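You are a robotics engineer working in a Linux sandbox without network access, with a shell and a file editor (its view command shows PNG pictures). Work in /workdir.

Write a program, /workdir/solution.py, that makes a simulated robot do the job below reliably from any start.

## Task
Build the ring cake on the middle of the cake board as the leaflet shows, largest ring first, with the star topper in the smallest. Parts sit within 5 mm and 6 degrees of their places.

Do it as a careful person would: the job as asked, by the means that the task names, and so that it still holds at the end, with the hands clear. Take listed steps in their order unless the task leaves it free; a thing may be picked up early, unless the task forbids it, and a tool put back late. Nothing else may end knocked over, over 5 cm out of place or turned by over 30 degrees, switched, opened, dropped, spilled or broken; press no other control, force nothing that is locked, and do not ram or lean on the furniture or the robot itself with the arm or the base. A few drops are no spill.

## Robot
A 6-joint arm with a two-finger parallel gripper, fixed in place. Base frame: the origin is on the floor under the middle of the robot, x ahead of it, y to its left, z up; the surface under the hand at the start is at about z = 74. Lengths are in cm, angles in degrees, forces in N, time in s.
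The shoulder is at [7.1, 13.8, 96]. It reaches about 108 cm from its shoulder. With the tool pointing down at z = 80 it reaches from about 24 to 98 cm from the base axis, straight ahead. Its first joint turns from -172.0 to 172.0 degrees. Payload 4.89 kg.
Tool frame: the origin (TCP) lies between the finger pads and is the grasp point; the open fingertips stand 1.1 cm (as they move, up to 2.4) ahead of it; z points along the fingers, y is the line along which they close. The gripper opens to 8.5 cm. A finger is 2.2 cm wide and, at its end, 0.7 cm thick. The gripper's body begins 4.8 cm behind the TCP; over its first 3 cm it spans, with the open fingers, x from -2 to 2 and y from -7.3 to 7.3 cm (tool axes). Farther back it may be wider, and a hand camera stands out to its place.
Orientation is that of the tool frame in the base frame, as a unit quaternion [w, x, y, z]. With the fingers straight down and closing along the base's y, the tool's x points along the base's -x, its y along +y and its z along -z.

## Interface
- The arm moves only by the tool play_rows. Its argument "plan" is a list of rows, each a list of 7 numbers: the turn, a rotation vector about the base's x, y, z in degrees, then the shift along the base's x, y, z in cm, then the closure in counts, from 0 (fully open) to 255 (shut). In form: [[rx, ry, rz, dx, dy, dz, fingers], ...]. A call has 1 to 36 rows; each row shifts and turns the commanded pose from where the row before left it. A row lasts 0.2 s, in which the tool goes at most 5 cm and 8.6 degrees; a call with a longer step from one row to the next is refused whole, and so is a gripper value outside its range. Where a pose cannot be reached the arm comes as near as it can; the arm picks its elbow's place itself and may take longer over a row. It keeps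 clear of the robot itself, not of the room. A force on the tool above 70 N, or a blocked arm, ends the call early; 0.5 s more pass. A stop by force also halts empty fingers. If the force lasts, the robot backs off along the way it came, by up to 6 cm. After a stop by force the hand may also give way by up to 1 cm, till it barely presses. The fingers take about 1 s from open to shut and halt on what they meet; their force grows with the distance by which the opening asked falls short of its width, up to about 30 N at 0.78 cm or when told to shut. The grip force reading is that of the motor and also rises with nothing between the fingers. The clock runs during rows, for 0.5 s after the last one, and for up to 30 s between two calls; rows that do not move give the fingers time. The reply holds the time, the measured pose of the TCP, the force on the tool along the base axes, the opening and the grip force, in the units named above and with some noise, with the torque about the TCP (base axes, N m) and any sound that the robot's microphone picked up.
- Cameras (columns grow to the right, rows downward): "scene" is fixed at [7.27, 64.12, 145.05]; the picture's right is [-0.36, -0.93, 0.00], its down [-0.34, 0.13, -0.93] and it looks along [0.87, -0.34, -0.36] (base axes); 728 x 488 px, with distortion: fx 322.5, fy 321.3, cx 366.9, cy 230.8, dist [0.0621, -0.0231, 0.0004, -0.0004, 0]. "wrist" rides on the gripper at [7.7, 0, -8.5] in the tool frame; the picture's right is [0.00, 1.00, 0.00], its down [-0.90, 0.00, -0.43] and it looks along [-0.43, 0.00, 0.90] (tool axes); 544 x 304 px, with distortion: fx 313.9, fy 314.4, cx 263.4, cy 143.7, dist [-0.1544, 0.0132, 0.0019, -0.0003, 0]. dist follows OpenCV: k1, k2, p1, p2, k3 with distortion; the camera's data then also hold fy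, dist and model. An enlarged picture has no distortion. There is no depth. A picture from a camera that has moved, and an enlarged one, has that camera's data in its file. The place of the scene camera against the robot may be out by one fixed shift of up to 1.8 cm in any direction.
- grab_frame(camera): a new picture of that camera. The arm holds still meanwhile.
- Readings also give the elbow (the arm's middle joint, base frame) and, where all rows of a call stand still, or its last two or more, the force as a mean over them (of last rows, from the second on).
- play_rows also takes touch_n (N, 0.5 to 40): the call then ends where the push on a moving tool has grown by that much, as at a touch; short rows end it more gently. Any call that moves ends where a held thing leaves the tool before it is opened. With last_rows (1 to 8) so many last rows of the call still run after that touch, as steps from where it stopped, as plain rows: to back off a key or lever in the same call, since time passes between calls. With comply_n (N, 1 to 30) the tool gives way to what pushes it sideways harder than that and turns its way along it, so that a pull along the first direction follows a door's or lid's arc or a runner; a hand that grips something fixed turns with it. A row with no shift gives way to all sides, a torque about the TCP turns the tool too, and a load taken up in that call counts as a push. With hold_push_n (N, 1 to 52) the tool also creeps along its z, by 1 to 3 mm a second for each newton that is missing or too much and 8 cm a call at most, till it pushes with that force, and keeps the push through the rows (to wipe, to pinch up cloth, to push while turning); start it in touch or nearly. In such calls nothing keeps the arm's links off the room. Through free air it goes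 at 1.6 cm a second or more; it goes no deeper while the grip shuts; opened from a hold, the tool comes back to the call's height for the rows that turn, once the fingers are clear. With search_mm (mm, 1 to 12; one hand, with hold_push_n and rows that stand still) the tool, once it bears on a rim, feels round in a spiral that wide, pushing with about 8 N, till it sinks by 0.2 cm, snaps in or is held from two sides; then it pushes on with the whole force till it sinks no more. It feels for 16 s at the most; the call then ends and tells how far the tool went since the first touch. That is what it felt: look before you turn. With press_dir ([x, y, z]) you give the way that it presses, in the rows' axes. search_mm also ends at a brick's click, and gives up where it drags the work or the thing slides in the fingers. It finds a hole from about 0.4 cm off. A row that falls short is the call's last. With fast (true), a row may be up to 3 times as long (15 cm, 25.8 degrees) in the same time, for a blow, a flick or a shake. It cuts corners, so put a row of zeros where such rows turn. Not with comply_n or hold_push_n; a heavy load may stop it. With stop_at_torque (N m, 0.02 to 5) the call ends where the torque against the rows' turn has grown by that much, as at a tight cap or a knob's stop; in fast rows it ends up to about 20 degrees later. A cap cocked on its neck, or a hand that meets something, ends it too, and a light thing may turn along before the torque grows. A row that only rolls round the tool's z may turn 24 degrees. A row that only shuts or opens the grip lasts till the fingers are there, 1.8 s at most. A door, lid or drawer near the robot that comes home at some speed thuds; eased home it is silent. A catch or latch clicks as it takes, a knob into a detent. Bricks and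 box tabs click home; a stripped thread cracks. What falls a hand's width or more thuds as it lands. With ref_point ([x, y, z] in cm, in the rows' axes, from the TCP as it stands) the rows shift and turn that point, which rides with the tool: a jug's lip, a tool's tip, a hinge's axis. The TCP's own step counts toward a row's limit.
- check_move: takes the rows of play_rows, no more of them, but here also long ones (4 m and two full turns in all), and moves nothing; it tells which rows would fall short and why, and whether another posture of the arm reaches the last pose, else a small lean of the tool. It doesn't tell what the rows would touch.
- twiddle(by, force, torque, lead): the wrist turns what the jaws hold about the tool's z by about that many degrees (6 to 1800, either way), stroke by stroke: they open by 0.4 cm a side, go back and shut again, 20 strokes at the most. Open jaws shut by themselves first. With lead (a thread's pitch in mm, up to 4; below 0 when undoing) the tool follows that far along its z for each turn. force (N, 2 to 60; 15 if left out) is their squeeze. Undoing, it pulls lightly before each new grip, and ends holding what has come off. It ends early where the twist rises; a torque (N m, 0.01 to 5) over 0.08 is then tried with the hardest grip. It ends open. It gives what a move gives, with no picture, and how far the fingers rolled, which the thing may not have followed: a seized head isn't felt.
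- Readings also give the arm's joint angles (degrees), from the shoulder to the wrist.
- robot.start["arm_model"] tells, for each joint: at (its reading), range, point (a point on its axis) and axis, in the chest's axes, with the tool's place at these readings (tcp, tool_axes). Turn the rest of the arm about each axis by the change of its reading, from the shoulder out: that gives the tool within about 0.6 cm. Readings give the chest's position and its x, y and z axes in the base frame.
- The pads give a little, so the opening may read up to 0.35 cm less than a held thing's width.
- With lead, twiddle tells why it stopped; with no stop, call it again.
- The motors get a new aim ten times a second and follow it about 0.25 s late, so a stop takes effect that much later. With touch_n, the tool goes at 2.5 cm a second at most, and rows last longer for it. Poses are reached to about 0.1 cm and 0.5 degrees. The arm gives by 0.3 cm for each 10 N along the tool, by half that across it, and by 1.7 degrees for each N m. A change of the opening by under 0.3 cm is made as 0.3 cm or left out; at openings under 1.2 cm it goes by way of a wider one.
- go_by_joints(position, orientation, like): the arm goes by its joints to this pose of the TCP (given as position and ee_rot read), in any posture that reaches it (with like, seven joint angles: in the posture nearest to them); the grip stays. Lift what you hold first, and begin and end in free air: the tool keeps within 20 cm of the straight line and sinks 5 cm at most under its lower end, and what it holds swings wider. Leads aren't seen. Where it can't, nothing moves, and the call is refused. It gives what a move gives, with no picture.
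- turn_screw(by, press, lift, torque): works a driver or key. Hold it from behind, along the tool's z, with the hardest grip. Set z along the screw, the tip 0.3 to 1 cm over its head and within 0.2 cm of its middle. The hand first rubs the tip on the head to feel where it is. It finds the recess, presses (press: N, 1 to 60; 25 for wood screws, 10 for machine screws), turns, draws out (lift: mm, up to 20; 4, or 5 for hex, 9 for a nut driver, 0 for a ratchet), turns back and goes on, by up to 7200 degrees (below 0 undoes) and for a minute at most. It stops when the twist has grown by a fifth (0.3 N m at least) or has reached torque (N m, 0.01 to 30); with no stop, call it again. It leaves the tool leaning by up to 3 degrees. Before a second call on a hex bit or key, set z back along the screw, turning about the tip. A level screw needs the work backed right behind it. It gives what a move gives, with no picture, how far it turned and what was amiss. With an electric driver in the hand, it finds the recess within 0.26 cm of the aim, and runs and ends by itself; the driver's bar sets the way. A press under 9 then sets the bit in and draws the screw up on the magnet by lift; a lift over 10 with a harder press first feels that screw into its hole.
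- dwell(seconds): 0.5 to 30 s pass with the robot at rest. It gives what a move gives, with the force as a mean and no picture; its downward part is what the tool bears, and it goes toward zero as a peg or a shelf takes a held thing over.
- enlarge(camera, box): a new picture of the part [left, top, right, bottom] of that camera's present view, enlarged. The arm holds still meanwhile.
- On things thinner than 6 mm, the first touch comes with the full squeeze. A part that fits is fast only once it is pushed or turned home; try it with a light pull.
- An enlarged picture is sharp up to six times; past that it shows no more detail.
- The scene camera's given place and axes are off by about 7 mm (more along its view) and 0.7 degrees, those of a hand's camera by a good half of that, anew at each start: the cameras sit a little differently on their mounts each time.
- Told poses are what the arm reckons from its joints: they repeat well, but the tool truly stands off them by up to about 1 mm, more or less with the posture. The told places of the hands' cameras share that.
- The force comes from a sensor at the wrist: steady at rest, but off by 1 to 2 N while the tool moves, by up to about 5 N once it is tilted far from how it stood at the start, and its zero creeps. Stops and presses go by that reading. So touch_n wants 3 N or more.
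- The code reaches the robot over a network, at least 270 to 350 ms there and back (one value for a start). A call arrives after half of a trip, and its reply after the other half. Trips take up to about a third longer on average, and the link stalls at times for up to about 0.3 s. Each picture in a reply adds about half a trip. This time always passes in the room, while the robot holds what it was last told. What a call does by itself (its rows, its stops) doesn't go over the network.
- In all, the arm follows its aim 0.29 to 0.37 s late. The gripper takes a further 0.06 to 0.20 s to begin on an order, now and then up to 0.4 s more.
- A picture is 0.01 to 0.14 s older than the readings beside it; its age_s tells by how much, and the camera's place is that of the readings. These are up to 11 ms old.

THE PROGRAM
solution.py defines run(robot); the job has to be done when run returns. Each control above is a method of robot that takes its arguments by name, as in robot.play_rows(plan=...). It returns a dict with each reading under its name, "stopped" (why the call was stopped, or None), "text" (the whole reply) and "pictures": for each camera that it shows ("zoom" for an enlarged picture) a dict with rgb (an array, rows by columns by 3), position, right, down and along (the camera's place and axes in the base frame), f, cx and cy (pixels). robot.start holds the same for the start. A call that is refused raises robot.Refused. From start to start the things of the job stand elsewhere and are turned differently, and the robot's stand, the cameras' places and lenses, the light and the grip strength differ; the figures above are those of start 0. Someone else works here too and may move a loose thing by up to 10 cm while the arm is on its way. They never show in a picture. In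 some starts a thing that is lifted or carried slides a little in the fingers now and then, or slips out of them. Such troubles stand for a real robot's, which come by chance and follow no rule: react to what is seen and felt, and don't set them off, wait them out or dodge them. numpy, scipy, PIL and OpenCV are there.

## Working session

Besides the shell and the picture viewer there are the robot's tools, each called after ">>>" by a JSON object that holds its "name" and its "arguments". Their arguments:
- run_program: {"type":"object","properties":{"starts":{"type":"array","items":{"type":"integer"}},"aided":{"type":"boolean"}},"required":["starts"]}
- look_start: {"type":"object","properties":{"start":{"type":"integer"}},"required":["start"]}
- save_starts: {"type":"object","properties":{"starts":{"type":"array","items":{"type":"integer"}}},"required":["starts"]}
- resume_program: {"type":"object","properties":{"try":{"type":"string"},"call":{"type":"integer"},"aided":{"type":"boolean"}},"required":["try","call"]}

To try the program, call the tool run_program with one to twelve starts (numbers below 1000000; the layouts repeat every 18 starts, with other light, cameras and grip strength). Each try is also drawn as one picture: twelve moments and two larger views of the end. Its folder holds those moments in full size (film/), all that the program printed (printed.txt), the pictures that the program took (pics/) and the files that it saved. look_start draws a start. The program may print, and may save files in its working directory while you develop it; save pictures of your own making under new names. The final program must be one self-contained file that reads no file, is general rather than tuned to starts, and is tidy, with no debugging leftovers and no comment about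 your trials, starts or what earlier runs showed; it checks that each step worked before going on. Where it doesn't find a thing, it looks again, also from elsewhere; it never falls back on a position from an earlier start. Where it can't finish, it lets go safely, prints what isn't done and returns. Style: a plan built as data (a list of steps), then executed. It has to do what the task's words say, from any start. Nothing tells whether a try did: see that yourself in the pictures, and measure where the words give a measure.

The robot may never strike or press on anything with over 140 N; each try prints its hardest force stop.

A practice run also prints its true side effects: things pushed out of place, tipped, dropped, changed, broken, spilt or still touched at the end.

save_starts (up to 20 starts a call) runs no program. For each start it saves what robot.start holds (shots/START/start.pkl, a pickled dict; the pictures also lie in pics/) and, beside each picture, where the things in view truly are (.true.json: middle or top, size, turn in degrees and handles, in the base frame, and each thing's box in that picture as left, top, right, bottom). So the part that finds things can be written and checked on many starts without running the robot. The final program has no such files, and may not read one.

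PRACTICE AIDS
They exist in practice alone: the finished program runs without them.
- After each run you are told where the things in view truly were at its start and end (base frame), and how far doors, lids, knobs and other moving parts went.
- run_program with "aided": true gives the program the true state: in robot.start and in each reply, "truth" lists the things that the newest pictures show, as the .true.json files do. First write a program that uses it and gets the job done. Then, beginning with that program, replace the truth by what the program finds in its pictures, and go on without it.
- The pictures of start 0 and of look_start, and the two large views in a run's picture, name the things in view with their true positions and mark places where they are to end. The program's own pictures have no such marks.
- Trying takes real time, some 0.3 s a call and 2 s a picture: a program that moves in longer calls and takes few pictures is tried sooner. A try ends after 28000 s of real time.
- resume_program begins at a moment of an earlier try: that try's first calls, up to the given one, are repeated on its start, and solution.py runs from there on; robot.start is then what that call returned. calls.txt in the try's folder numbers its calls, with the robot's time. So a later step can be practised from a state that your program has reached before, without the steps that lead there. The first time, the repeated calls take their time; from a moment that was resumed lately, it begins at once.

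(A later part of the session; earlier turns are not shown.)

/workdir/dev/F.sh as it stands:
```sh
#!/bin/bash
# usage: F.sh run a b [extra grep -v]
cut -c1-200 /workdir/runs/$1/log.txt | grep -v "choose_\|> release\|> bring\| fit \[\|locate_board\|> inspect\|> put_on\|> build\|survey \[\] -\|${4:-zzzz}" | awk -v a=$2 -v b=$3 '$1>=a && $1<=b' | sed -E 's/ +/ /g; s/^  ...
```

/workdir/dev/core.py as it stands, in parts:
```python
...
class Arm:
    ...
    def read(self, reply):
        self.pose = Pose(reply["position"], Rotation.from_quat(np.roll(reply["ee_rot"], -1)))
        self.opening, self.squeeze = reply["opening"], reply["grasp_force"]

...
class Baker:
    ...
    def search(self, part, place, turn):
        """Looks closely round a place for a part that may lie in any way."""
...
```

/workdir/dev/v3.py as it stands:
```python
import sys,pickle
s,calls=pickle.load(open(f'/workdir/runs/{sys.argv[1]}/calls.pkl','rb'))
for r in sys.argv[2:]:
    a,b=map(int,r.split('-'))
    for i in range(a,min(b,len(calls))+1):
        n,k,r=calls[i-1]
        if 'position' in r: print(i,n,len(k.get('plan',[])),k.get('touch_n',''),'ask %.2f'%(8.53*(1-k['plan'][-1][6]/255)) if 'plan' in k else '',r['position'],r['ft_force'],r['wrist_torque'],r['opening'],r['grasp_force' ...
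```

>>> {"name": "run_program", "arguments": {"starts": [20,22,26,28,21,19], "aided": true}}

```text
start 20: the program ran to its end; ended at 1654 s after 865 calls; force stops 0; side effects: none; picture: runs/022_start20/film.png
truly, at the start (base frame, cm): cake board middle [85.0, -13.0, 74.6], turned -90.0 degrees; almond ring middle [92.8, 6.7, 74.7], turned -9.0 degrees; almond ring middle [90.2, -35.8, 74.7], turned 3.0 degrees; almond ring middle [73.0, -30.5, 74.7], turned 62.0 degrees; almond ring middle [76.4, 4.7, 74.7], turned 114.0 degrees; almond ring middle [68.0, -16.0, 74.7], turned 124.0 degrees; almond ring middle [71.5, 17.4, 74.7], turned -88.0 degrees; almond ring middle [65.2, -3.8, 74.7], turned 177.0 degrees; star topper middle [78.5, -47.5, 78.0], turned 168.0 degrees; topper rest middle [79.5, -40.2, 74.8], turned 0.0 degrees
truly, at the end (base frame, cm): cake board middle [84.7, -12.2, 74.6], turned -91.0 degrees; almond ring middle [86.2, -14.2, 75.9], turned -11.0 degrees; almond ring middle [67.8, -36.6, 74.7], turned -15.0 degrees; almond ring middle [74.9, 8.9, 74.7], turned 94.0 degrees; almond ring middle [69.3, -21.2, 74.7], turned 115.0 degrees; almond ring middle [80.1, -29.2, 74.7], turned 126.0 degrees; almond ring middle [71.5, 17.4, 74.7], turned -88.0 degrees; almond ring middle [65.2, -3.8, 74.7], turned 177.0 degrees; star topper middle [78.5, -47.5, 78.0], turned 168.0 degrees; topper rest middle [79.5, -40.2, 74.8], turned 0.0 degrees
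truly, parts that move: brown carton right wall turns from 90 (shut) to 0 (open) degrees: 2 at the start, 2 to 2 on the way, 2 at the end; brown carton right bottom flap turns from 90 (shut) to 0 (open) degrees: -0 at the start, -0 to -0 on the way, -0 at the end
Could not stack ring 5: the part is not to be seen. Not done: stack ring 5; stack ring 6; stack ring 7; set the star topper; take the hand away.
takes 17 ['INJ4', 'put_on_cake[4]@213:injected slip', 'INJ4', 'bring_near[4]@267:injected slip', 'INJ4', 'take[4]@324:injected slip', 'INJ4', 'put_on_cake[4]@386:injected slip', 'play@464:stopped in row 19: the held thing left t', 'play@628:stopped in row 11: the held thing left t', 'build[4]@751:the part is not to be seen', 'build[4]@862:the part is not to be seen'] 1596s

start 22: the program ran to its end; ended at 982 s after 562 calls; force stops 0; side effects: none; picture: runs/022_start22/film.png
truly, at the start (base frame, cm): cake board middle [70.0, -8.0, 74.6], turned -90.0 degrees; almond ring middle [73.5, 12.7, 74.7], turned -7.0 degrees; almond ring middle [74.1, -27.7, 74.7], turned 33.0 degrees; almond ring middle [58.0, -25.5, 74.7], turned 62.0 degrees; almond ring middle [58.5, 10.6, 74.7], turned 93.0 degrees; almond ring middle [53.0, -11.0, 74.7], turned 124.0 degrees; almond ring middle [60.0, 22.2, 74.7], turned -172.0 degrees; almond ring middle [55.4, 0.2, 74.7], turned -144.0 degrees; star topper middle [67.1, -41.9, 78.0], turned -161.0 degrees; topper rest middle [64.5, -35.2, 74.8], turned 0.0 degrees
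truly, at the end (base frame, cm): cake board middle [70.0, -8.0, 74.6], turned -90.0 degrees; almond ring middle [70.0, -8.0, 75.9], turned -5.0 degrees; almond ring middle [70.0, -8.0, 77.4], turned 33.0 degrees; almond ring middle [70.0, -8.0, 78.9], turned 61.0 degrees; almond ring middle [70.0, -8.1, 80.4], turned 92.0 degrees; almond ring middle [70.1, -8.0, 81.9], turned 124.0 degrees; almond ring middle [68.4, -2.0, 78.4], turned -169.0 degrees; almond ring middle [55.4, 0.2, 74.7], turned -144.0 degrees; star topper middle [67.1, -41.9, 78.0], turned -161.0 degrees; leaflet middle [95.3, -2.5, 87.3], turned -95.0 degrees; red tape gun middle [65.4, 35.0, 76.9], turned 0.0 degrees
truly, parts that move: brown carton back top flap turns from 90 (shut) to 0 (open) degrees: 0 at the start, 0 to 0 on the way, 0 at the end; brown carton back wall turns from 90 (shut) to 0 (open) degrees: 178 at the start, 178 to 178 on the way, 178 at the end; brown carton back bottom flap turns from 90 (shut) to 0 (open) degrees: 0 at the start, 0 to 0 on the way, 0 at the end; brown carton right wall turns from 90 (shut) to 0 (open) degrees: 2 at the start, 2 to 2 on the way, 2 at the end; brown carton right top flap turns from 90 (shut) to 0 (open) degrees: -0 at the start, -0 to -0 on the way, -0 at the end
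Could not stack ring 6: the part is not to be seen. Not done: stack ring 6; stack ring 7; set the star topper; take the hand away.
takes 7 ['INJ5', 'put_on_cake[5]@264:injected slip', 'choose_grip[5]@307:there is no room or reach for the hand', 'build[5]@349:the part is not to be seen', 'build[5]@391:the part is not to be seen', 'build[5]@433:the part is not to be seen', 'build[5]@475:the part is not to be seen', 'build[5]@517:the part is not to be seen', 'build[5]@559:the part is not to be seen'] 903s

start 26: the program ran to its end; ended at 1511 s after 785 calls; force stops 0; side effects: none; picture: runs/022_start26/film.png
truly, at the start (base frame, cm): cake board middle [77.9, -22.2, 74.6], turned -86.0 degrees; almond ring middle [79.7, -4.7, 74.7], turned 0.0 degrees; almond ring middle [82.0, -43.1, 74.7], turned -8.0 degrees; almond ring middle [63.0, -40.5, 74.7], turned 62.0 degrees; almond ring middle [59.5, -7.1, 74.7], turned 92.0 degrees; almond ring middle [58.0, -26.0, 74.7], turned 124.0 degrees; almond ring middle [61.8, 5.0, 74.7], turned 139.0 degrees; almond ring middle [54.9, -16.4, 74.7], turned -178.0 degrees; star topper middle [62.3, -58.2, 78.0], turned -94.0 degrees; red tape gun middle [70.4, 20.0, 76.9], turned 0.0 degrees; brown carton right bottom flap middle [59.8, 39.0, 74.4], turned to -0.0 degrees (shut 90.0, open 0.0); brown carton back bottom flap middle [59.4, 42.5, 75.1], turned to 0.0 degrees (shut 90.0, open 0.0); brown carton right wall middle [68.0, 39.0, 74.4], turned to 2.0 degrees (shut 90.0, open 0.0); brown carton back wall middle [68.0, 42.5, 75.1], turned to 178.0 degrees (shut 90.0, open 0.0); brown carton back top flap middle [76.6, 42.5, 75.1], turned to 0.0 degrees (shut 90.0, open 0.0)
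truly, at the end (base frame, cm): cake board middle [77.9, -22.2, 74.6], turned -86.0 degrees; almond ring middle [78.0, -22.1, 75.9], turned 0.0 degrees; almond ring middle [77.9, -22.1, 77.4], turned 12.0 degrees; almond ring middle [78.0, -22.2, 78.9], turned 59.0 degrees; almond ring middle [78.0, -22.2, 80.4], turned 90.0 degrees; almond ring middle [78.0, -22.1, 81.9], turned 126.0 degrees; almond ring middle [78.1, -22.3, 83.4], turned 141.0 degrees; almond ring middle [78.0, -22.1, 84.9], turned -178.0 degrees; star topper middle [77.9, -22.1, 88.5], turned -90.0 degrees; topper rest middle [69.5, -50.2, 74.8], turned 0.0 degrees
truly, parts that move: brown carton right bottom flap turns from 90 (shut) to 0 (open) degrees: -0 at the start, -0 to -0 on the way, -0 at the end; brown carton back bottom flap turns from 90 (shut) to 0 (open) degrees: 0 at the start, 0 to 0 on the way, 0 at the end; brown carton right wall turns from 90 (shut) to 0 (open) degrees: 2 at the start, 2 to 2 on the way, 2 at the end; brown carton back wall turns from 90 (shut) to 0 (open) degrees: 178 at the start, 178 to 178 on the way, 178 at the end; brown carton back top flap turns from 90 (shut) to 0 (open) degrees: 0 at the start, 0 to 0 on the way, 0 at the end; brown carton right top flap turns from 90 (shut) to 0 (open) degrees: -0 at the start, -0 to -0 on the way, -0 at the end
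The ring cake is built.
takes 16 ['INJ0', 'put_on_cake[0]@69:injected slip', 'INJ1', 'put_on_cake[1]@173:injected slip', 'INJ1', 'take[1]@242:injected slip', 'INJ2', 'put_on_cake[2]@352:injected slip', 'build[2]@469:the part is not to be seen', 'check_part[1]@504:the part is not where it was'] 1389s

start 28: the program ran to its end; ended at 1505 s after 888 calls; force stops 0; side effects: none; picture: runs/022_start28/film.png
truly, at the start (base frame, cm): cake board middle [40.3, -65.7, 74.6], turned -135.0 degrees; almond ring middle [61.0, -53.4, 74.7], turned -39.0 degrees; almond ring middle [29.6, -81.5, 74.7], turned -21.0 degrees; almond ring middle [18.0, -67.1, 74.7], turned 29.0 degrees; almond ring middle [40.2, -42.5, 74.7], turned 50.0 degrees; almond ring middle [26.2, -55.9, 74.7], turned 79.0 degrees; almond ring middle [51.7, -36.0, 74.7], turned -76.0 degrees; almond ring middle [34.6, -50.8, 74.7], turned 133.0 degrees; star topper middle [15.4, -89.0, 78.0], turned 49.0 degrees; red tape gun middle [67.5, -32.0, 76.9], turned -45.0 degrees; brown carton right bottom flap middle [73.4, -11.1, 74.4], turned to -0.0 degrees (shut 90.0, open 0.0); brown carton back bottom flap middle [75.6, -8.4, 75.1], turned to 0.0 degrees (shut 90.0, open 0.0); brown carton right wall middle [79.2, -17.0, 74.4], turned to 2.0 degrees (shut 90.0, open 0.0); brown carton back wall middle [81.7, -14.5, 75.1], turned to 178.0 degrees (shut 90.0, open 0.0)
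truly, at the end (base frame, cm): cake board middle [40.3, -65.7, 74.6], turned -135.0 degrees; almond ring middle [40.4, -65.7, 75.9], turned -38.0 degrees; almond ring middle [40.2, -65.7, 77.4], turned -3.0 degrees; almond ring middle [40.3, -65.9, 78.9], turned 30.0 degrees; almond ring middle [44.7, -62.9, 79.2], turned 59.0 degrees; almond ring middle [35.0, -62.9, 78.7], turned 73.0 degrees; almond ring middle [51.7, -36.0, 74.7], turned -76.0 degrees; almond ring middle [34.6, -50.8, 74.7], turned 133.0 degrees; star topper middle [15.4, -89.0, 78.0], turned 49.0 degrees; topper rest middle [17.2, -81.1, 74.8], turned -45.0 degrees; leaflet middle [57.4, -92.2, 87.3], turned -139.0 degrees
truly, parts that move: brown carton right bottom flap turns from 90 (shut) to 0 (open) degrees: -0 at the start, -0 to -0 on the way, -0 at the end; brown carton back bottom flap turns from 90 (shut) to 0 (open) degrees: 0 at the start, 0 to 0 on the way, 0 at the end; brown carton right wall turns from 90 (shut) to 0 (open) degrees: 2 at the start, 2 to 2 on the way, 2 at the end; brown carton back wall turns from 90 (shut) to 0 (open) degrees: 178 at the start, 178 to 178 on the way, 178 at the end; brown carton right top flap turns from 90 (shut) to 0 (open) degrees: -0 at the start, -0 to -0 on the way, -0 at the end; brown carton back top flap turns from 90 (shut) to 0 (open) degrees: 0 at the start, 0 to 0 on the way, 0 at the end
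Could not stack ring 5: the fingers found nothing to hold. Not done: stack ring 5; stack ring 6; stack ring 7; set the star topper; take the hand away.
takes 11 ['INJ1', 'put_on_cake[1]@111:injected slip', 'play@172:stopped in row 5: the held thing left th', 'INJ4', 'put_on_cake[4]@359:injected slip', 'build[4]@402:the part is not to be seen', 'build[4]@444:the part is not to be seen', 'build[4]@496:the part is not to be seen', 'INJ3', 'park@569:injected slip', 'pinch[2.05]@678:the fingers found nothing to hold', 'INJ4', 'take[4]@776:injected slip', 'pinch[2.1]@885:the fingers found nothing to hold'] 1361s

start 21: the program ran to its end; ended at 1019 s after 560 calls; force stops 0; side effects: none; picture: runs/022_start21/film.png
truly, at the start (base frame, cm): cake board middle [40.3, -58.7, 74.6], turned -135.0 degrees; almond ring middle [61.4, -50.3, 74.7], turned -50.0 degrees; almond ring middle [31.5, -80.0, 74.7], turned -28.0 degrees; almond ring middle [19.0, -62.2, 74.7], turned 23.0 degrees; almond ring middle [44.8, -38.8, 74.7], turned 51.0 degrees; almond ring middle [26.2, -48.8, 74.7], turned 79.0 degrees; almond ring middle [53.5, -32.0, 74.7], turned 53.0 degrees; almond ring middle [32.4, -37.5, 74.7], turned 139.0 degrees; star topper middle [9.8, -77.7, 78.0], turned 178.0 degrees; topper rest middle [17.2, -74.0, 74.8], turned -45.0 degrees
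truly, at the end (base frame, cm): cake board middle [40.3, -58.7, 74.6], turned -135.0 degrees; almond ring middle [48.9, -50.9, 75.5], turned -46.0 degrees; almond ring middle [31.5, -80.0, 74.7], turned -28.0 degrees; almond ring middle [19.0, -62.2, 74.7], turned 23.0 degrees; almond ring middle [44.8, -38.8, 74.7], turned 51.0 degrees; almond ring middle [26.2, -48.8, 74.7], turned 79.0 degrees; almond ring middle [53.5, -32.0, 74.7], turned 53.0 degrees; almond ring middle [32.4, -37.5, 74.7], turned 139.0 degrees; star topper middle [9.8, -77.7, 78.0], turned 178.0 degrees; red tape gun middle [67.4, -25.0, 76.9], turned -45.0 degrees
truly, parts that move: brown carton right bottom flap turns from 90 (shut) to 0 (open) degrees: -0 at the start, -0 to -0 on the way, -0 at the end; brown carton back bottom flap turns from 90 (shut) to 0 (open) degrees: 0 at the start, 0 to 0 on the way, 0 at the end; brown carton back wall turns from 90 (shut) to 0 (open) degrees: 178 at the start, 178 to 178 on the way, 178 at the end; brown carton right wall turns from 90 (shut) to 0 (open) degrees: 2 at the start, 2 to 2 on the way, 2 at the end; brown carton back top flap turns from 90 (shut) to 0 (open) degrees: 0 at the start, 0 to 0 on the way, 0 at the end; brown carton right top flap turns from 90 (shut) to 0 (open) degrees: -0 at the start, -0 to -0 on the way, -0 at the end
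Could not stack ring 1: the fingers found nothing to hold. Not done: stack ring 1; stack ring 2; stack ring 3; stack ring 4; stack ring 5; stack ring 6; stack ring 7; set the star topper; take the hand away.
takes 8 ['check_part[0]@57:the part is not where it was', 'INJ0', 'put_on_cake[0]@110:injected slip', 'pinch[2.0]@182:the fingers found nothing to hold', 'pinch[2.0]@273:the fingers found nothing to hold', 'INJ0', 'take[0]@346:injected slip', 'pinch[2.0]@418:the fingers found nothing to hold', 'INJ0', 'take[0]@485:injected slip', 'pinch[2.0]@557:the fingers found nothing to hold'] 850s

start 19: the program ran to its end; ended at 1292 s after 681 calls; force stops 0; side effects: none; picture: runs/022_start19/film.png
truly, at the start (base frame, cm): cake board middle [90.0, -18.0, 74.6], turned -90.0 degrees; almond ring middle [99.0, 0.6, 74.7], turned 176.0 degrees; almond ring middle [94.8, -37.5, 74.7], turned 29.0 degrees; almond ring middle [77.0, -33.7, 74.7], turned 94.0 degrees; almond ring middle [82.4, -1.5, 74.7], turned 96.0 degrees; almond ring middle [75.1, -20.0, 74.7], turned 96.0 degrees; almond ring middle [87.3, 12.8, 74.7], turned 6.0 degrees; almond ring middle [70.9, -7.6, 74.7], turned -166.0 degrees; star topper middle [76.0, -47.5, 78.0], turned -157.0 degrees
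truly, at the end (base frame, cm): cake board middle [90.0, -18.0, 74.6], turned -90.0 degrees; almond ring middle [90.1, -17.8, 75.9], turned 163.0 degrees; almond ring middle [90.2, -17.9, 77.4], turned 134.0 degrees; almond ring middle [90.1, -18.0, 78.9], turned 93.0 degrees; almond ring middle [90.0, -17.9, 80.4], turned 97.0 degrees; almond ring middle [90.1, -18.0, 81.9], turned 96.0 degrees; almond ring middle [90.1, -17.9, 83.4], turned 6.0 degrees; almond ring middle [90.1, -17.9, 84.9], turned -166.0 degrees; star topper middle [90.1, -17.8, 88.5], turned -90.0 degrees; topper rest middle [84.5, -45.2, 74.8], turned 0.0 degrees
truly, parts that move: brown carton back wall turns from 90 (shut) to 0 (open) degrees: 178 at the start, 178 to 178 on the way, 178 at the end; brown carton right wall turns from 90 (shut) to 0 (open) degrees: 2 at the start, 2 to 2 on the way, 2 at the end; brown carton back top flap turns from 90 (shut) to 0 (open) degrees: 0 at the start, 0 to 0 on the way, 0 at the end; brown carton back bottom flap turns from 90 (shut) to 0 (open) degrees: 0 at the start, 0 to 0 on the way, 0 at the end
The ring cake is built.
takes 13 ['INJ1', 'put_on_cake[1]@126:injected slip', 'play@186:stopped in row 1: the held thing left th', 'INJ1', 'put_on_cake[1]@250:injected slip', 'INJ1', 'bring_near[1]@320:injected slip', 'INJ1', 'bring_near[1]@388:injected slip'] 1213s
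```

```bash
cd /workdir/dev; awk '$1>=110 && $1<=183' ../runs/022_start21/log.txt | grep -v locate_board | sed -E 's/ +/ /g' | cut -c1-170 | grep -v "fit \[[1-7]\|survey \[\] ->" | head -40; python v3.py 022_start21 141-150 180-182
```

```text
110 213 INJECT 0 d 11.4
110 213 MISHAP in put_on_cake: injected slip
110 213 > let_go []
114 221 > survey []
126 241 fit [0, P([ 48.98 -51.4 74.74] y0 t0.0), 0.8] -> (P([ 48.94 -51.39 74.76] y0 t0.0), 0.8333333333333334) 
126 241 fit [0, P([ 48.98 -51.4 74.74] y0 t0.0), 0.8] -> (P([ 48.88 -51.13 75.42] y0 t7.5), 1.0) 
126 241 > inspect_cake []
126 241 > search [7, -15]
136 258 > search [0, -15]
146 275 fit [0, P([ 48.58 -51. 75.94] y0 t0.0), 1.0] -> (P([ 48.74 -50.94 75.94] y-0 t0.3), 1.0) 
146 275 fit [0, P([ 48.58 -51. 75.59] y0 t0.0), 1.0] -> (P([ 48.79 -51.09 75.39] y0 t5.9), 1.0) 
146 275 fit [0, P([ 48.58 -51.4 74.74] y120 t0.0), 1.0] -> (P([ 48.83 -51.31 74.78] y120 t0.2), 0.7666666666666667) 
146 275 fit [0, P([ 48.58 -51.4 75.19] y120 t12.0), 1.0] -> (P([ 48.78 -51.09 75.4 ] y120 t6.0), 1.0) 
146 275 fit [0, P([ 48.58 -51. 75.94] y80 t0.0), 1.0] -> (P([ 48.74 -50.94 75.94] y80 t0.3), 1.0) 
146 275 fit [0, P([ 48.58 -51. 75.99] y80 t12.0), 1.0] -> (P([ 48.78 -51.09 75.4 ] y80 t6.0), 1.0) 
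146 275 fit [0, P([ 48.58 -51.4 74.74] y100 t0.0), 1.0] -> (P([ 48.83 -51.31 74.78] y100 t0.2), 0.7333333333333333) 
146 275 fit [0, P([ 48.58 -51.4 75.19] y100 t12.0), 1.0] -> (P([ 48.78 -51.09 75.4 ] y100 t6.0), 1.0) 
146 275 fit [0, P([ 48.98 -51.4 74.74] y140 t0.0), 1.0] -> (P([ 48.82 -51.24 74.78] y140 t0.2), 0.8) 
146 275 fit [0, P([ 48.98 -51.4 75.19] y140 t12.0), 1.0] -> (P([ 48.78 -51.09 75.4 ] y140 t6.0), 1.0) 
146 275 > build [0]
146 275 > put_on_cake [0]
146 275 > take [0, 2.5]
146 275 choose_grip [0] -> Grip(tool=P([3.96 3.96 2.15] y-45 t0.0), width=2.0, opening=3.6, force=8) 
182 344 MISHAP in pinch: the fingers found nothing to hold
182 344 > let_go []
141 play_rows 12  ask 8.53 [44.86, -42.51, 93.12] [1.2, 0.3, -0.2] [-0.01, 0.16, -0.01] 8.53 0.1 
144 play_rows 12  ask 8.53 [39.32, -50.57, 93.21] [1.4, 0.6, -0.6] [-0.07, 0.15, -0.02] 8.53 0.1 
147 play_rows 1  ask 3.60 [39.33, -50.55, 93.21] [1.1, 1.0, -0.4] [-0.12, 0.14, -0.04] 3.56 0.0 
148 play_rows 13  ask 3.60 [52.68, -46.88, 81.05] [0.3, 0.6, 0.5] [-0.08, 0.04, 0.0] 3.56 0.0 
149 play_rows 1  ask 3.60 [52.76, -47.01, 81.05] [0.6, 0.9, -0.2] [-0.1, 0.09, -0.02] 3.56 0.0 
150 play_rows 15 3.0 ask 3.60 [52.76, -47.0, 78.07] [0.4, 0.9, 0.4] [-0.11, 0.07, 0.01] 3.56 0.0 
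180 play_rows 1  ask 1.30 [52.76, -47.0, 78.07] [0.3, 0.3, 0.5] [-0.02, 0.06, 0.0] 1.27 0.1 
181 play_rows 1  ask 1.61 [52.76, -47.0, 78.07] [-0.1, 0.5, 0.6] [-0.04, -0.01, 0.01] 1.55 0.1 
182 play_rows 1  ask 1.25 [52.76, -47.0, 78.07] [0.2, 0.0, 0.8] [0.01, 0.05, 0.01] 1.27 0.1 
```

```bash
cd /workdir/dev; awk '$1>=262 && $1<=350' ../runs/022_start22/log.txt | grep -v locate_board | sed -E 's/ +/ /g' | cut -c1-170 | grep -v "fit \[[0-467]\|survey \[\] ->" | head -50
```

```text
262 484 truth 5 [69.0, -4.7, 84.7] yaw -173.0 tilt 0
263 485 truth 5 [68.8, -4.0, 82.8] yaw -174.0 tilt 38
264 486 truth 5 [68.8, -3.9, 82.7] yaw -174.0 tilt 40
264 486 INJECT 5 d 3.5
264 486 MISHAP in put_on_cake: injected slip
264 486 > let_go []
265 488 truth 5 [68.4, -2.0, 78.4] yaw -169.0 tilt 65
268 494 > survey []
280 514 > inspect_cake []
287 526 inspect_cake [] -> None 0:0.04 1:0.11 2:0.10 3:0.08 4:0.10
287 526 > search [7, 15]
297 540 > search [5, 15]
307 557 fit [5, P([82.28 0.47 83.38] y0 t0.0), 1.0] -> (P([81.68 -0.24 83.37] y-0 t0.1), 0.23333333333333334) 
307 557 fit [5, P([82.28 0.47 91.53] y0 t0.0), 1.0] -> (P([82.28 0.47 91.53] y0 t0.0), 0.0) 
307 557 fit [5, P([70.28 -7.93 81.88] y60 t0.0), 1.0] -> (P([70.34 -8.02 81.93] y60 t0.2), 0.6666666666666666) 
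307 557 fit [5, P([70.28 -7.93 81.53] y60 t12.0), 1.0] -> (P([70.17 -8.2 81.99] y55 t27.5), 0.7333333333333333) 
307 557 fit [5, P([81.88 1.27 83.38] y100 t0.0), 1.0] -> (P([80.78 0.65 83.4 ] y100 t0.1), 0.3333333333333333) 
307 557 fit [5, P([81.88 1.27 91.13] y100 t12.0), 1.0] -> (P([81.88 1.27 91.13] y100 t12.0), 0.0) 
307 557 fit [5, P([81.88 1.27 83.38] y120 t0.0), 1.0] -> (P([80.84 0.67 83.4 ] y120 t0.1), 0.3) 
307 557 fit [5, P([81.88 1.27 91.13] y120 t12.0), 1.0] -> (P([81.88 1.27 91.13] y120 t12.0), 0.0) 
307 557 fit [5, P([80.28 1.67 83.38] y140 t0.0), 1.0] -> (P([80.27 0.74 83.4 ] y140 t0.1), 0.36666666666666664) 
307 557 fit [5, P([80.28 1.67 91.13] y140 t12.0), 1.0] -> (P([80.28 1.67 91.13] y140 t12.0), 0.0) 
307 557 > build [5]
307 557 > put_on_cake [5]
307 557 > take [5, 2.5]
307 557 MISHAP in choose_grip: there is no room or reach for the hand
307 557 > let_go []
310 564 > survey []
322 583 > inspect_cake []
329 596 inspect_cake [] -> None 0:0.05 1:0.09 2:0.11 3:0.08 4:0.11
329 596 > search [7, -15]
339 611 > search [5, -15]
349 626 fit [5, P([80.74 5.58 83.38] y20 t0.0), 1.0] -> (P([81.02 4.12 83.38] y20 t0.0), 0.2) 
349 626 fit [5, P([80.74 5.58 89.13] y20 t70.0), 1.0] -> (P([81.33 5.5 89.67] y21 t72.4), 0.3333333333333333) 
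349 626 fit [5, P([81.14 5.58 83.38] y20 t0.0), 1.0] -> (P([81.02 4.12 83.38] y20 t0.0), 0.2) 
349 626 fit [5, P([81.14 5.58 89.53] y20 t55.0), 1.0] -> (P([79.95 6.13 91.89] y24 t67.1), 0.23333333333333334) 
349 626 fit [5, P([81.14 4.78 83.38] y0 t0.0), 1.0] -> (P([80.99 4.03 83.38] y0 t0.0), 0.2) 
349 626 fit [5, P([81.14 4.78 89.13] y0 t55.0), 1.0] -> (P([79.68 6.23 92.17] y1 t67.3), 0.36666666666666664) 
349 626 fit [5, P([81.54 4.78 83.38] y0 t0.0), 1.0] -> (P([83.13 4.71 83.38] y-0 t0.0), 0.2) 
349 626 fit [5, P([81.54 4.78 88.73] y0 t70.0), 1.0] -> (P([80.75 5.63 90.82] y-0 t67.7), 0.3) 
349 626 fit [5, P([ 56.74 -21.62 83.38] y0 t0.0), 1.0] -> (P([ 56.74 -21.62 83.38] y0 t0.0), 0.0) 
349 626 fit [5, P([ 56.74 -21.62 90.73] y0 t0.0), 1.0] -> (P([ 56.74 -21.62 90.73] y0 t0.0), 0.0) 
349 626 > build [5]
349 626 MISHAP in build: the part is not to be seen
349 626 > let_go []
```

```bash
cd /workdir/dev; cat > w5.py <<'E'
import sys,re,glob
import numpy as np
for f in sorted(glob.glob('../runs/0[12]*/log.txt')):
    if int(f[8:11])<int(sys.argv[1]) or '019_' in f: continue
    L=open(f).read().split('\n'); part=None; out=[]
    for i,l in enumerate(L):
        m=re.search(r'> take \[(\d)',l)
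        if m: part=m.group(1)
        m=re.search(r'calibrate \[\] -> None \[([^\]]+)\]',l)
        if m: b=np.array(m.group(1).split(),float)
        if 'MISHAP' in l and ('held thing' in l or 'slipped' in l or 'injected' in l):
            j=next((k for k in range(i,len(L)) if 'survey [] ->' in L[k]),len(L))
            t=[re.search(r'truth \d \[(.*)\] yaw .* tilt (\d+)',x) for x in L[:j] if 'truth %s '%part in x][-1:]
            if t: c=np.array(eval(t[0].group(1))); out.append('%s%s:d%.0f,z%.0f,t%s'%('I' if 'inj' in l else '',part,np.linalg.norm((c-b)[:2]),c[2]-74,t[0].group(2)))
    if out: print(f[8:-8],' '.join(out))
E
python w5.py 11
```

```text
018_start0 3:d20,z1,t0 4:d17,z1,t0 2:d18,z1,t0 2:d8,z3,t32 3:d14,z1,t0 4:d13,z1,t0 4:d13,z1,t0 4:d6,z5,t62 3:d0,z6,t0
018_start11 2:d1,z4,t27
018_start3 3:d18,z1,t0 3:d18,z1,t0 6:d16,z1,t0
018_start7 3:d11,z3,t30
020_start12 3:d14,z1,t0 4:d20,z1,t0
020_start13 6:d1,z11,t0
020_start15 1:d11,z2,t15
020_start17 5:d15,z1,t0
022_start19 I1:d11,z2,t14 1:d15,z1,t0 I1:d8,z3,t19 I1:d10,z2,t15 I1:d13,z1,t6
022_start20 I4:d12,z1,t0 I4:d12,z1,t0 I4:d12,z1,t0 I4:d6,z5,t60 4:d12,z1,t10 2:d9,z3,t29
022_start21 I0:d11,z2,t7 I0:d11,z2,t7 I0:d12,z2,t7
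022_start22 I5:d6,z4,t65
022_start26 I0:d11,z2,t7 I1:d9,z2,t17 I1:d9,z2,t17 I2:d3,z5,t0
022_start28 I1:d11,z2,t15 1:d10,z2,t16 I4:d6,z5,t65 I3:d5,z5,t53 I4:d6,z5,t52
```

```bash
cd /workdir/dev; ./F.sh 022_start20 386 865 "truth [0-9] .*tilt [01]$\|measure_held\|pinch\|lower\|search .7\|let_go\|> survey\|> park" | head -70; ./F.sh 022_start26 345 520 "measure_held\|pinch\|lower\|search .7\|let_go\|> survey\|> park" | head -40
```

```text
386 INJECT 4 d 3.6
386 MISHAP in put_on_cake: injected slip
387 truth 4 [80.9, -14.6, 81.2] yaw 151.0 tilt 40
388 truth 4 [79.2, -14.2, 79.0] yaw 144.0 tilt 60
409 inspect_cake None 1:0.02 2:0.05 3:0.19
419 > search [4, 0]
429 > search [0, 0]
439 > take [4, 2.5]
455 truth 4 [79.2, -14.3, 79.0] yaw 144.0 tilt 60
461 truth 4 [79.3, -14.3, 79.0] yaw 140.0 tilt 62
462 truth 4 [79.4, -14.3, 79.0] yaw 137.0 tilt 63
463 truth 4 [79.4, -14.3, 81.5] yaw 137.0 tilt 63
464 !! stopped in row 19: the held thing left the tool
464 truth 4 [73.9, -16.3, 75.4] yaw 128.0 tilt 10
464 MISHAP in play: stopped in row 19: the held thing left the tool
487 inspect_cake None 1:0.03 2:0.06 3:0.21
497 > search [0, 0]
507 > take [4, 2.5]
515 truth 4 [73.9, -16.4, 75.4] yaw 128.0 tilt 10
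517 truth 4 [74.0, -16.4, 75.4] yaw 127.0 tilt 10
523 truth 4 [74.0, -16.4, 77.9] yaw 127.0 tilt 10
524 truth 4 [71.2, -17.3, 77.9] yaw 127.0 tilt 10
526 truth 4 [85.1, -13.0, 83.1] yaw 127.0 tilt 2
528 truth 4 [85.2, -13.0, 83.9] yaw 127.0 tilt 2
529 truth 4 [85.2, -13.0, 82.7] yaw 127.0 tilt 2
540 inspect_cake None 1:0.06 2:0.05 3:0.24 4:0.10
540 > take [4, 2.5]
570 inspect_cake None 1:0.06 2:0.05 3:0.25
570 > take [3, 2.5]
601 inspect_cake None 1:0.02 2:0.06
601 > take [2, 2.5]
628 !! stopped in row 11: the held thing left the tool
628 truth 2 [80.8, -5.3, 77.1] yaw 56.0 tilt 29
628 MISHAP in play: stopped in row 11: the held thing left the tool
651 inspect_cake None 1:0.05
661 > search [2, 15]
671 > search [0, 15]
681 > take [2, 2.5]
697 truth 2 [80.9, -5.3, 77.1] yaw 56.0 tilt 29
698 truth 2 [80.8, -5.3, 77.1] yaw 56.0 tilt 29
701 truth 2 [80.9, -5.4, 77.1] yaw 55.0 tilt 29
702 truth 2 [81.1, -5.6, 77.2] yaw 51.0 tilt 30
703 truth 2 [81.2, -5.7, 77.2] yaw 49.0 tilt 30
704 truth 2 [81.2, -5.8, 79.7] yaw 48.0 tilt 31
705 truth 2 [77.9, 0.4, 79.4] yaw 64.0 tilt 3
707 truth 2 [85.2, -13.0, 79.9] yaw 63.0 tilt 4
709 truth 2 [85.2, -13.1, 80.0] yaw 62.0 tilt 4
710 truth 2 [85.2, -12.9, 80.0] yaw 62.0 tilt 4
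712 truth cake board [84.7, -12.2, 74.6] yaw -91.0 tilt 0
712 truth 2 [85.1, -12.8, 79.0] yaw 61.0 tilt 2
713 truth 2 [85.2, -12.9, 78.8] yaw 60.0 tilt 15
722 inspect_cake None 2:0.85
722 > take [2, 2.5]
736 truth 2 [85.1, -12.9, 78.8] yaw 60.0 tilt 15
739 truth 2 [85.0, -12.7, 78.8] yaw 63.0 tilt 15
740 truth 2 [84.9, -12.6, 79.0] yaw 65.0 tilt 20
741 truth 2 [84.9, -12.6, 81.4] yaw 65.0 tilt 20
742 truth 1 [78.9, -0.2, 75.4] yaw 28.0 tilt 6
742 truth 2 [75.2, 4.1, 77.9] yaw 83.0 tilt 6
743 truth 2 [75.1, 4.1, 77.9] yaw 83.0 tilt 6
746 truth 1 [78.9, -0.2, 75.4] yaw 29.0 tilt 7
747 truth 2 [75.6, 3.7, 76.5] yaw 84.0 tilt 2
749 truth 1 [79.0, -0.2, 75.4] yaw 28.0 tilt 6
749 truth 2 [75.5, 3.8, 76.1] yaw 83.0 tilt 16
751 MISHAP in build: the part is not to be seen
773 inspect_cake None 1:13.47
783 > search [0, -15]
793 > take [1, 2.5]
820 truth 1 [79.0, -0.3, 75.4] yaw 30.0 tilt 7
820 truth 2 [75.4, 3.7, 76.1] yaw 83.0 tilt 15
346 truth 2 [62.9, -40.3, 74.7] yaw 60.0 tilt 0
347 truth 2 [62.9, -40.4, 77.3] yaw 60.0 tilt 0
348 truth 2 [67.9, -34.3, 77.3] yaw 60.0 tilt 0
350 truth 2 [75.7, -24.9, 80.3] yaw 60.0 tilt 0
351 truth 2 [75.7, -24.8, 78.9] yaw 60.0 tilt 0
352 INJECT 2 d 3.5
352 MISHAP in put_on_cake: injected slip
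375 inspect_cake None 1:0.14
385 > search [2, 0]
395 > search [0, 0]
405 > take [2, 2.5]
425 truth 2 [75.7, -24.7, 78.9] yaw 60.0 tilt 0
431 truth 2 [75.7, -24.7, 81.4] yaw 60.0 tilt 0
432 truth 2 [74.0, -4.4, 77.7] yaw 60.0 tilt 0
434 truth 2 [74.0, -4.4, 77.8] yaw 60.0 tilt 0
435 truth 2 [74.0, -4.4, 74.7] yaw 60.0 tilt 0
436 truth 2 [74.0, -4.4, 74.8] yaw 60.0 tilt 0
437 truth 2 [74.0, -4.4, 74.7] yaw 60.0 tilt 0
446 inspect_cake None 1:0.13
446 > take [1, 2.5]
454 truth 1 [77.9, -22.2, 77.4] yaw 12.0 tilt 0
458 truth 1 [77.8, -22.2, 77.4] yaw 12.0 tilt 0
459 truth 1 [77.7, -22.2, 77.4] yaw 10.0 tilt 0
460 truth 1 [77.7, -22.1, 80.0] yaw 10.0 tilt 0
461 truth 1 [67.1, -37.9, 77.8] yaw 10.0 tilt 0
463 truth 1 [67.1, -37.9, 77.7] yaw 10.0 tilt 1
464 truth 1 [67.1, -37.9, 77.8] yaw 10.0 tilt 1
465 truth 1 [67.1, -38.0, 74.8] yaw 10.0 tilt 0
467 truth 1 [67.1, -38.0, 74.7] yaw 10.0 tilt 0
469 MISHAP in build: the part is not to be seen
491 inspect_cake None 0:0.10
501 > take [1, 2.5]
503 truth 1 [74.4, -37.2, 74.7] yaw 10.0 tilt 0
504 MISHAP in check_part: the part is not where it was
```

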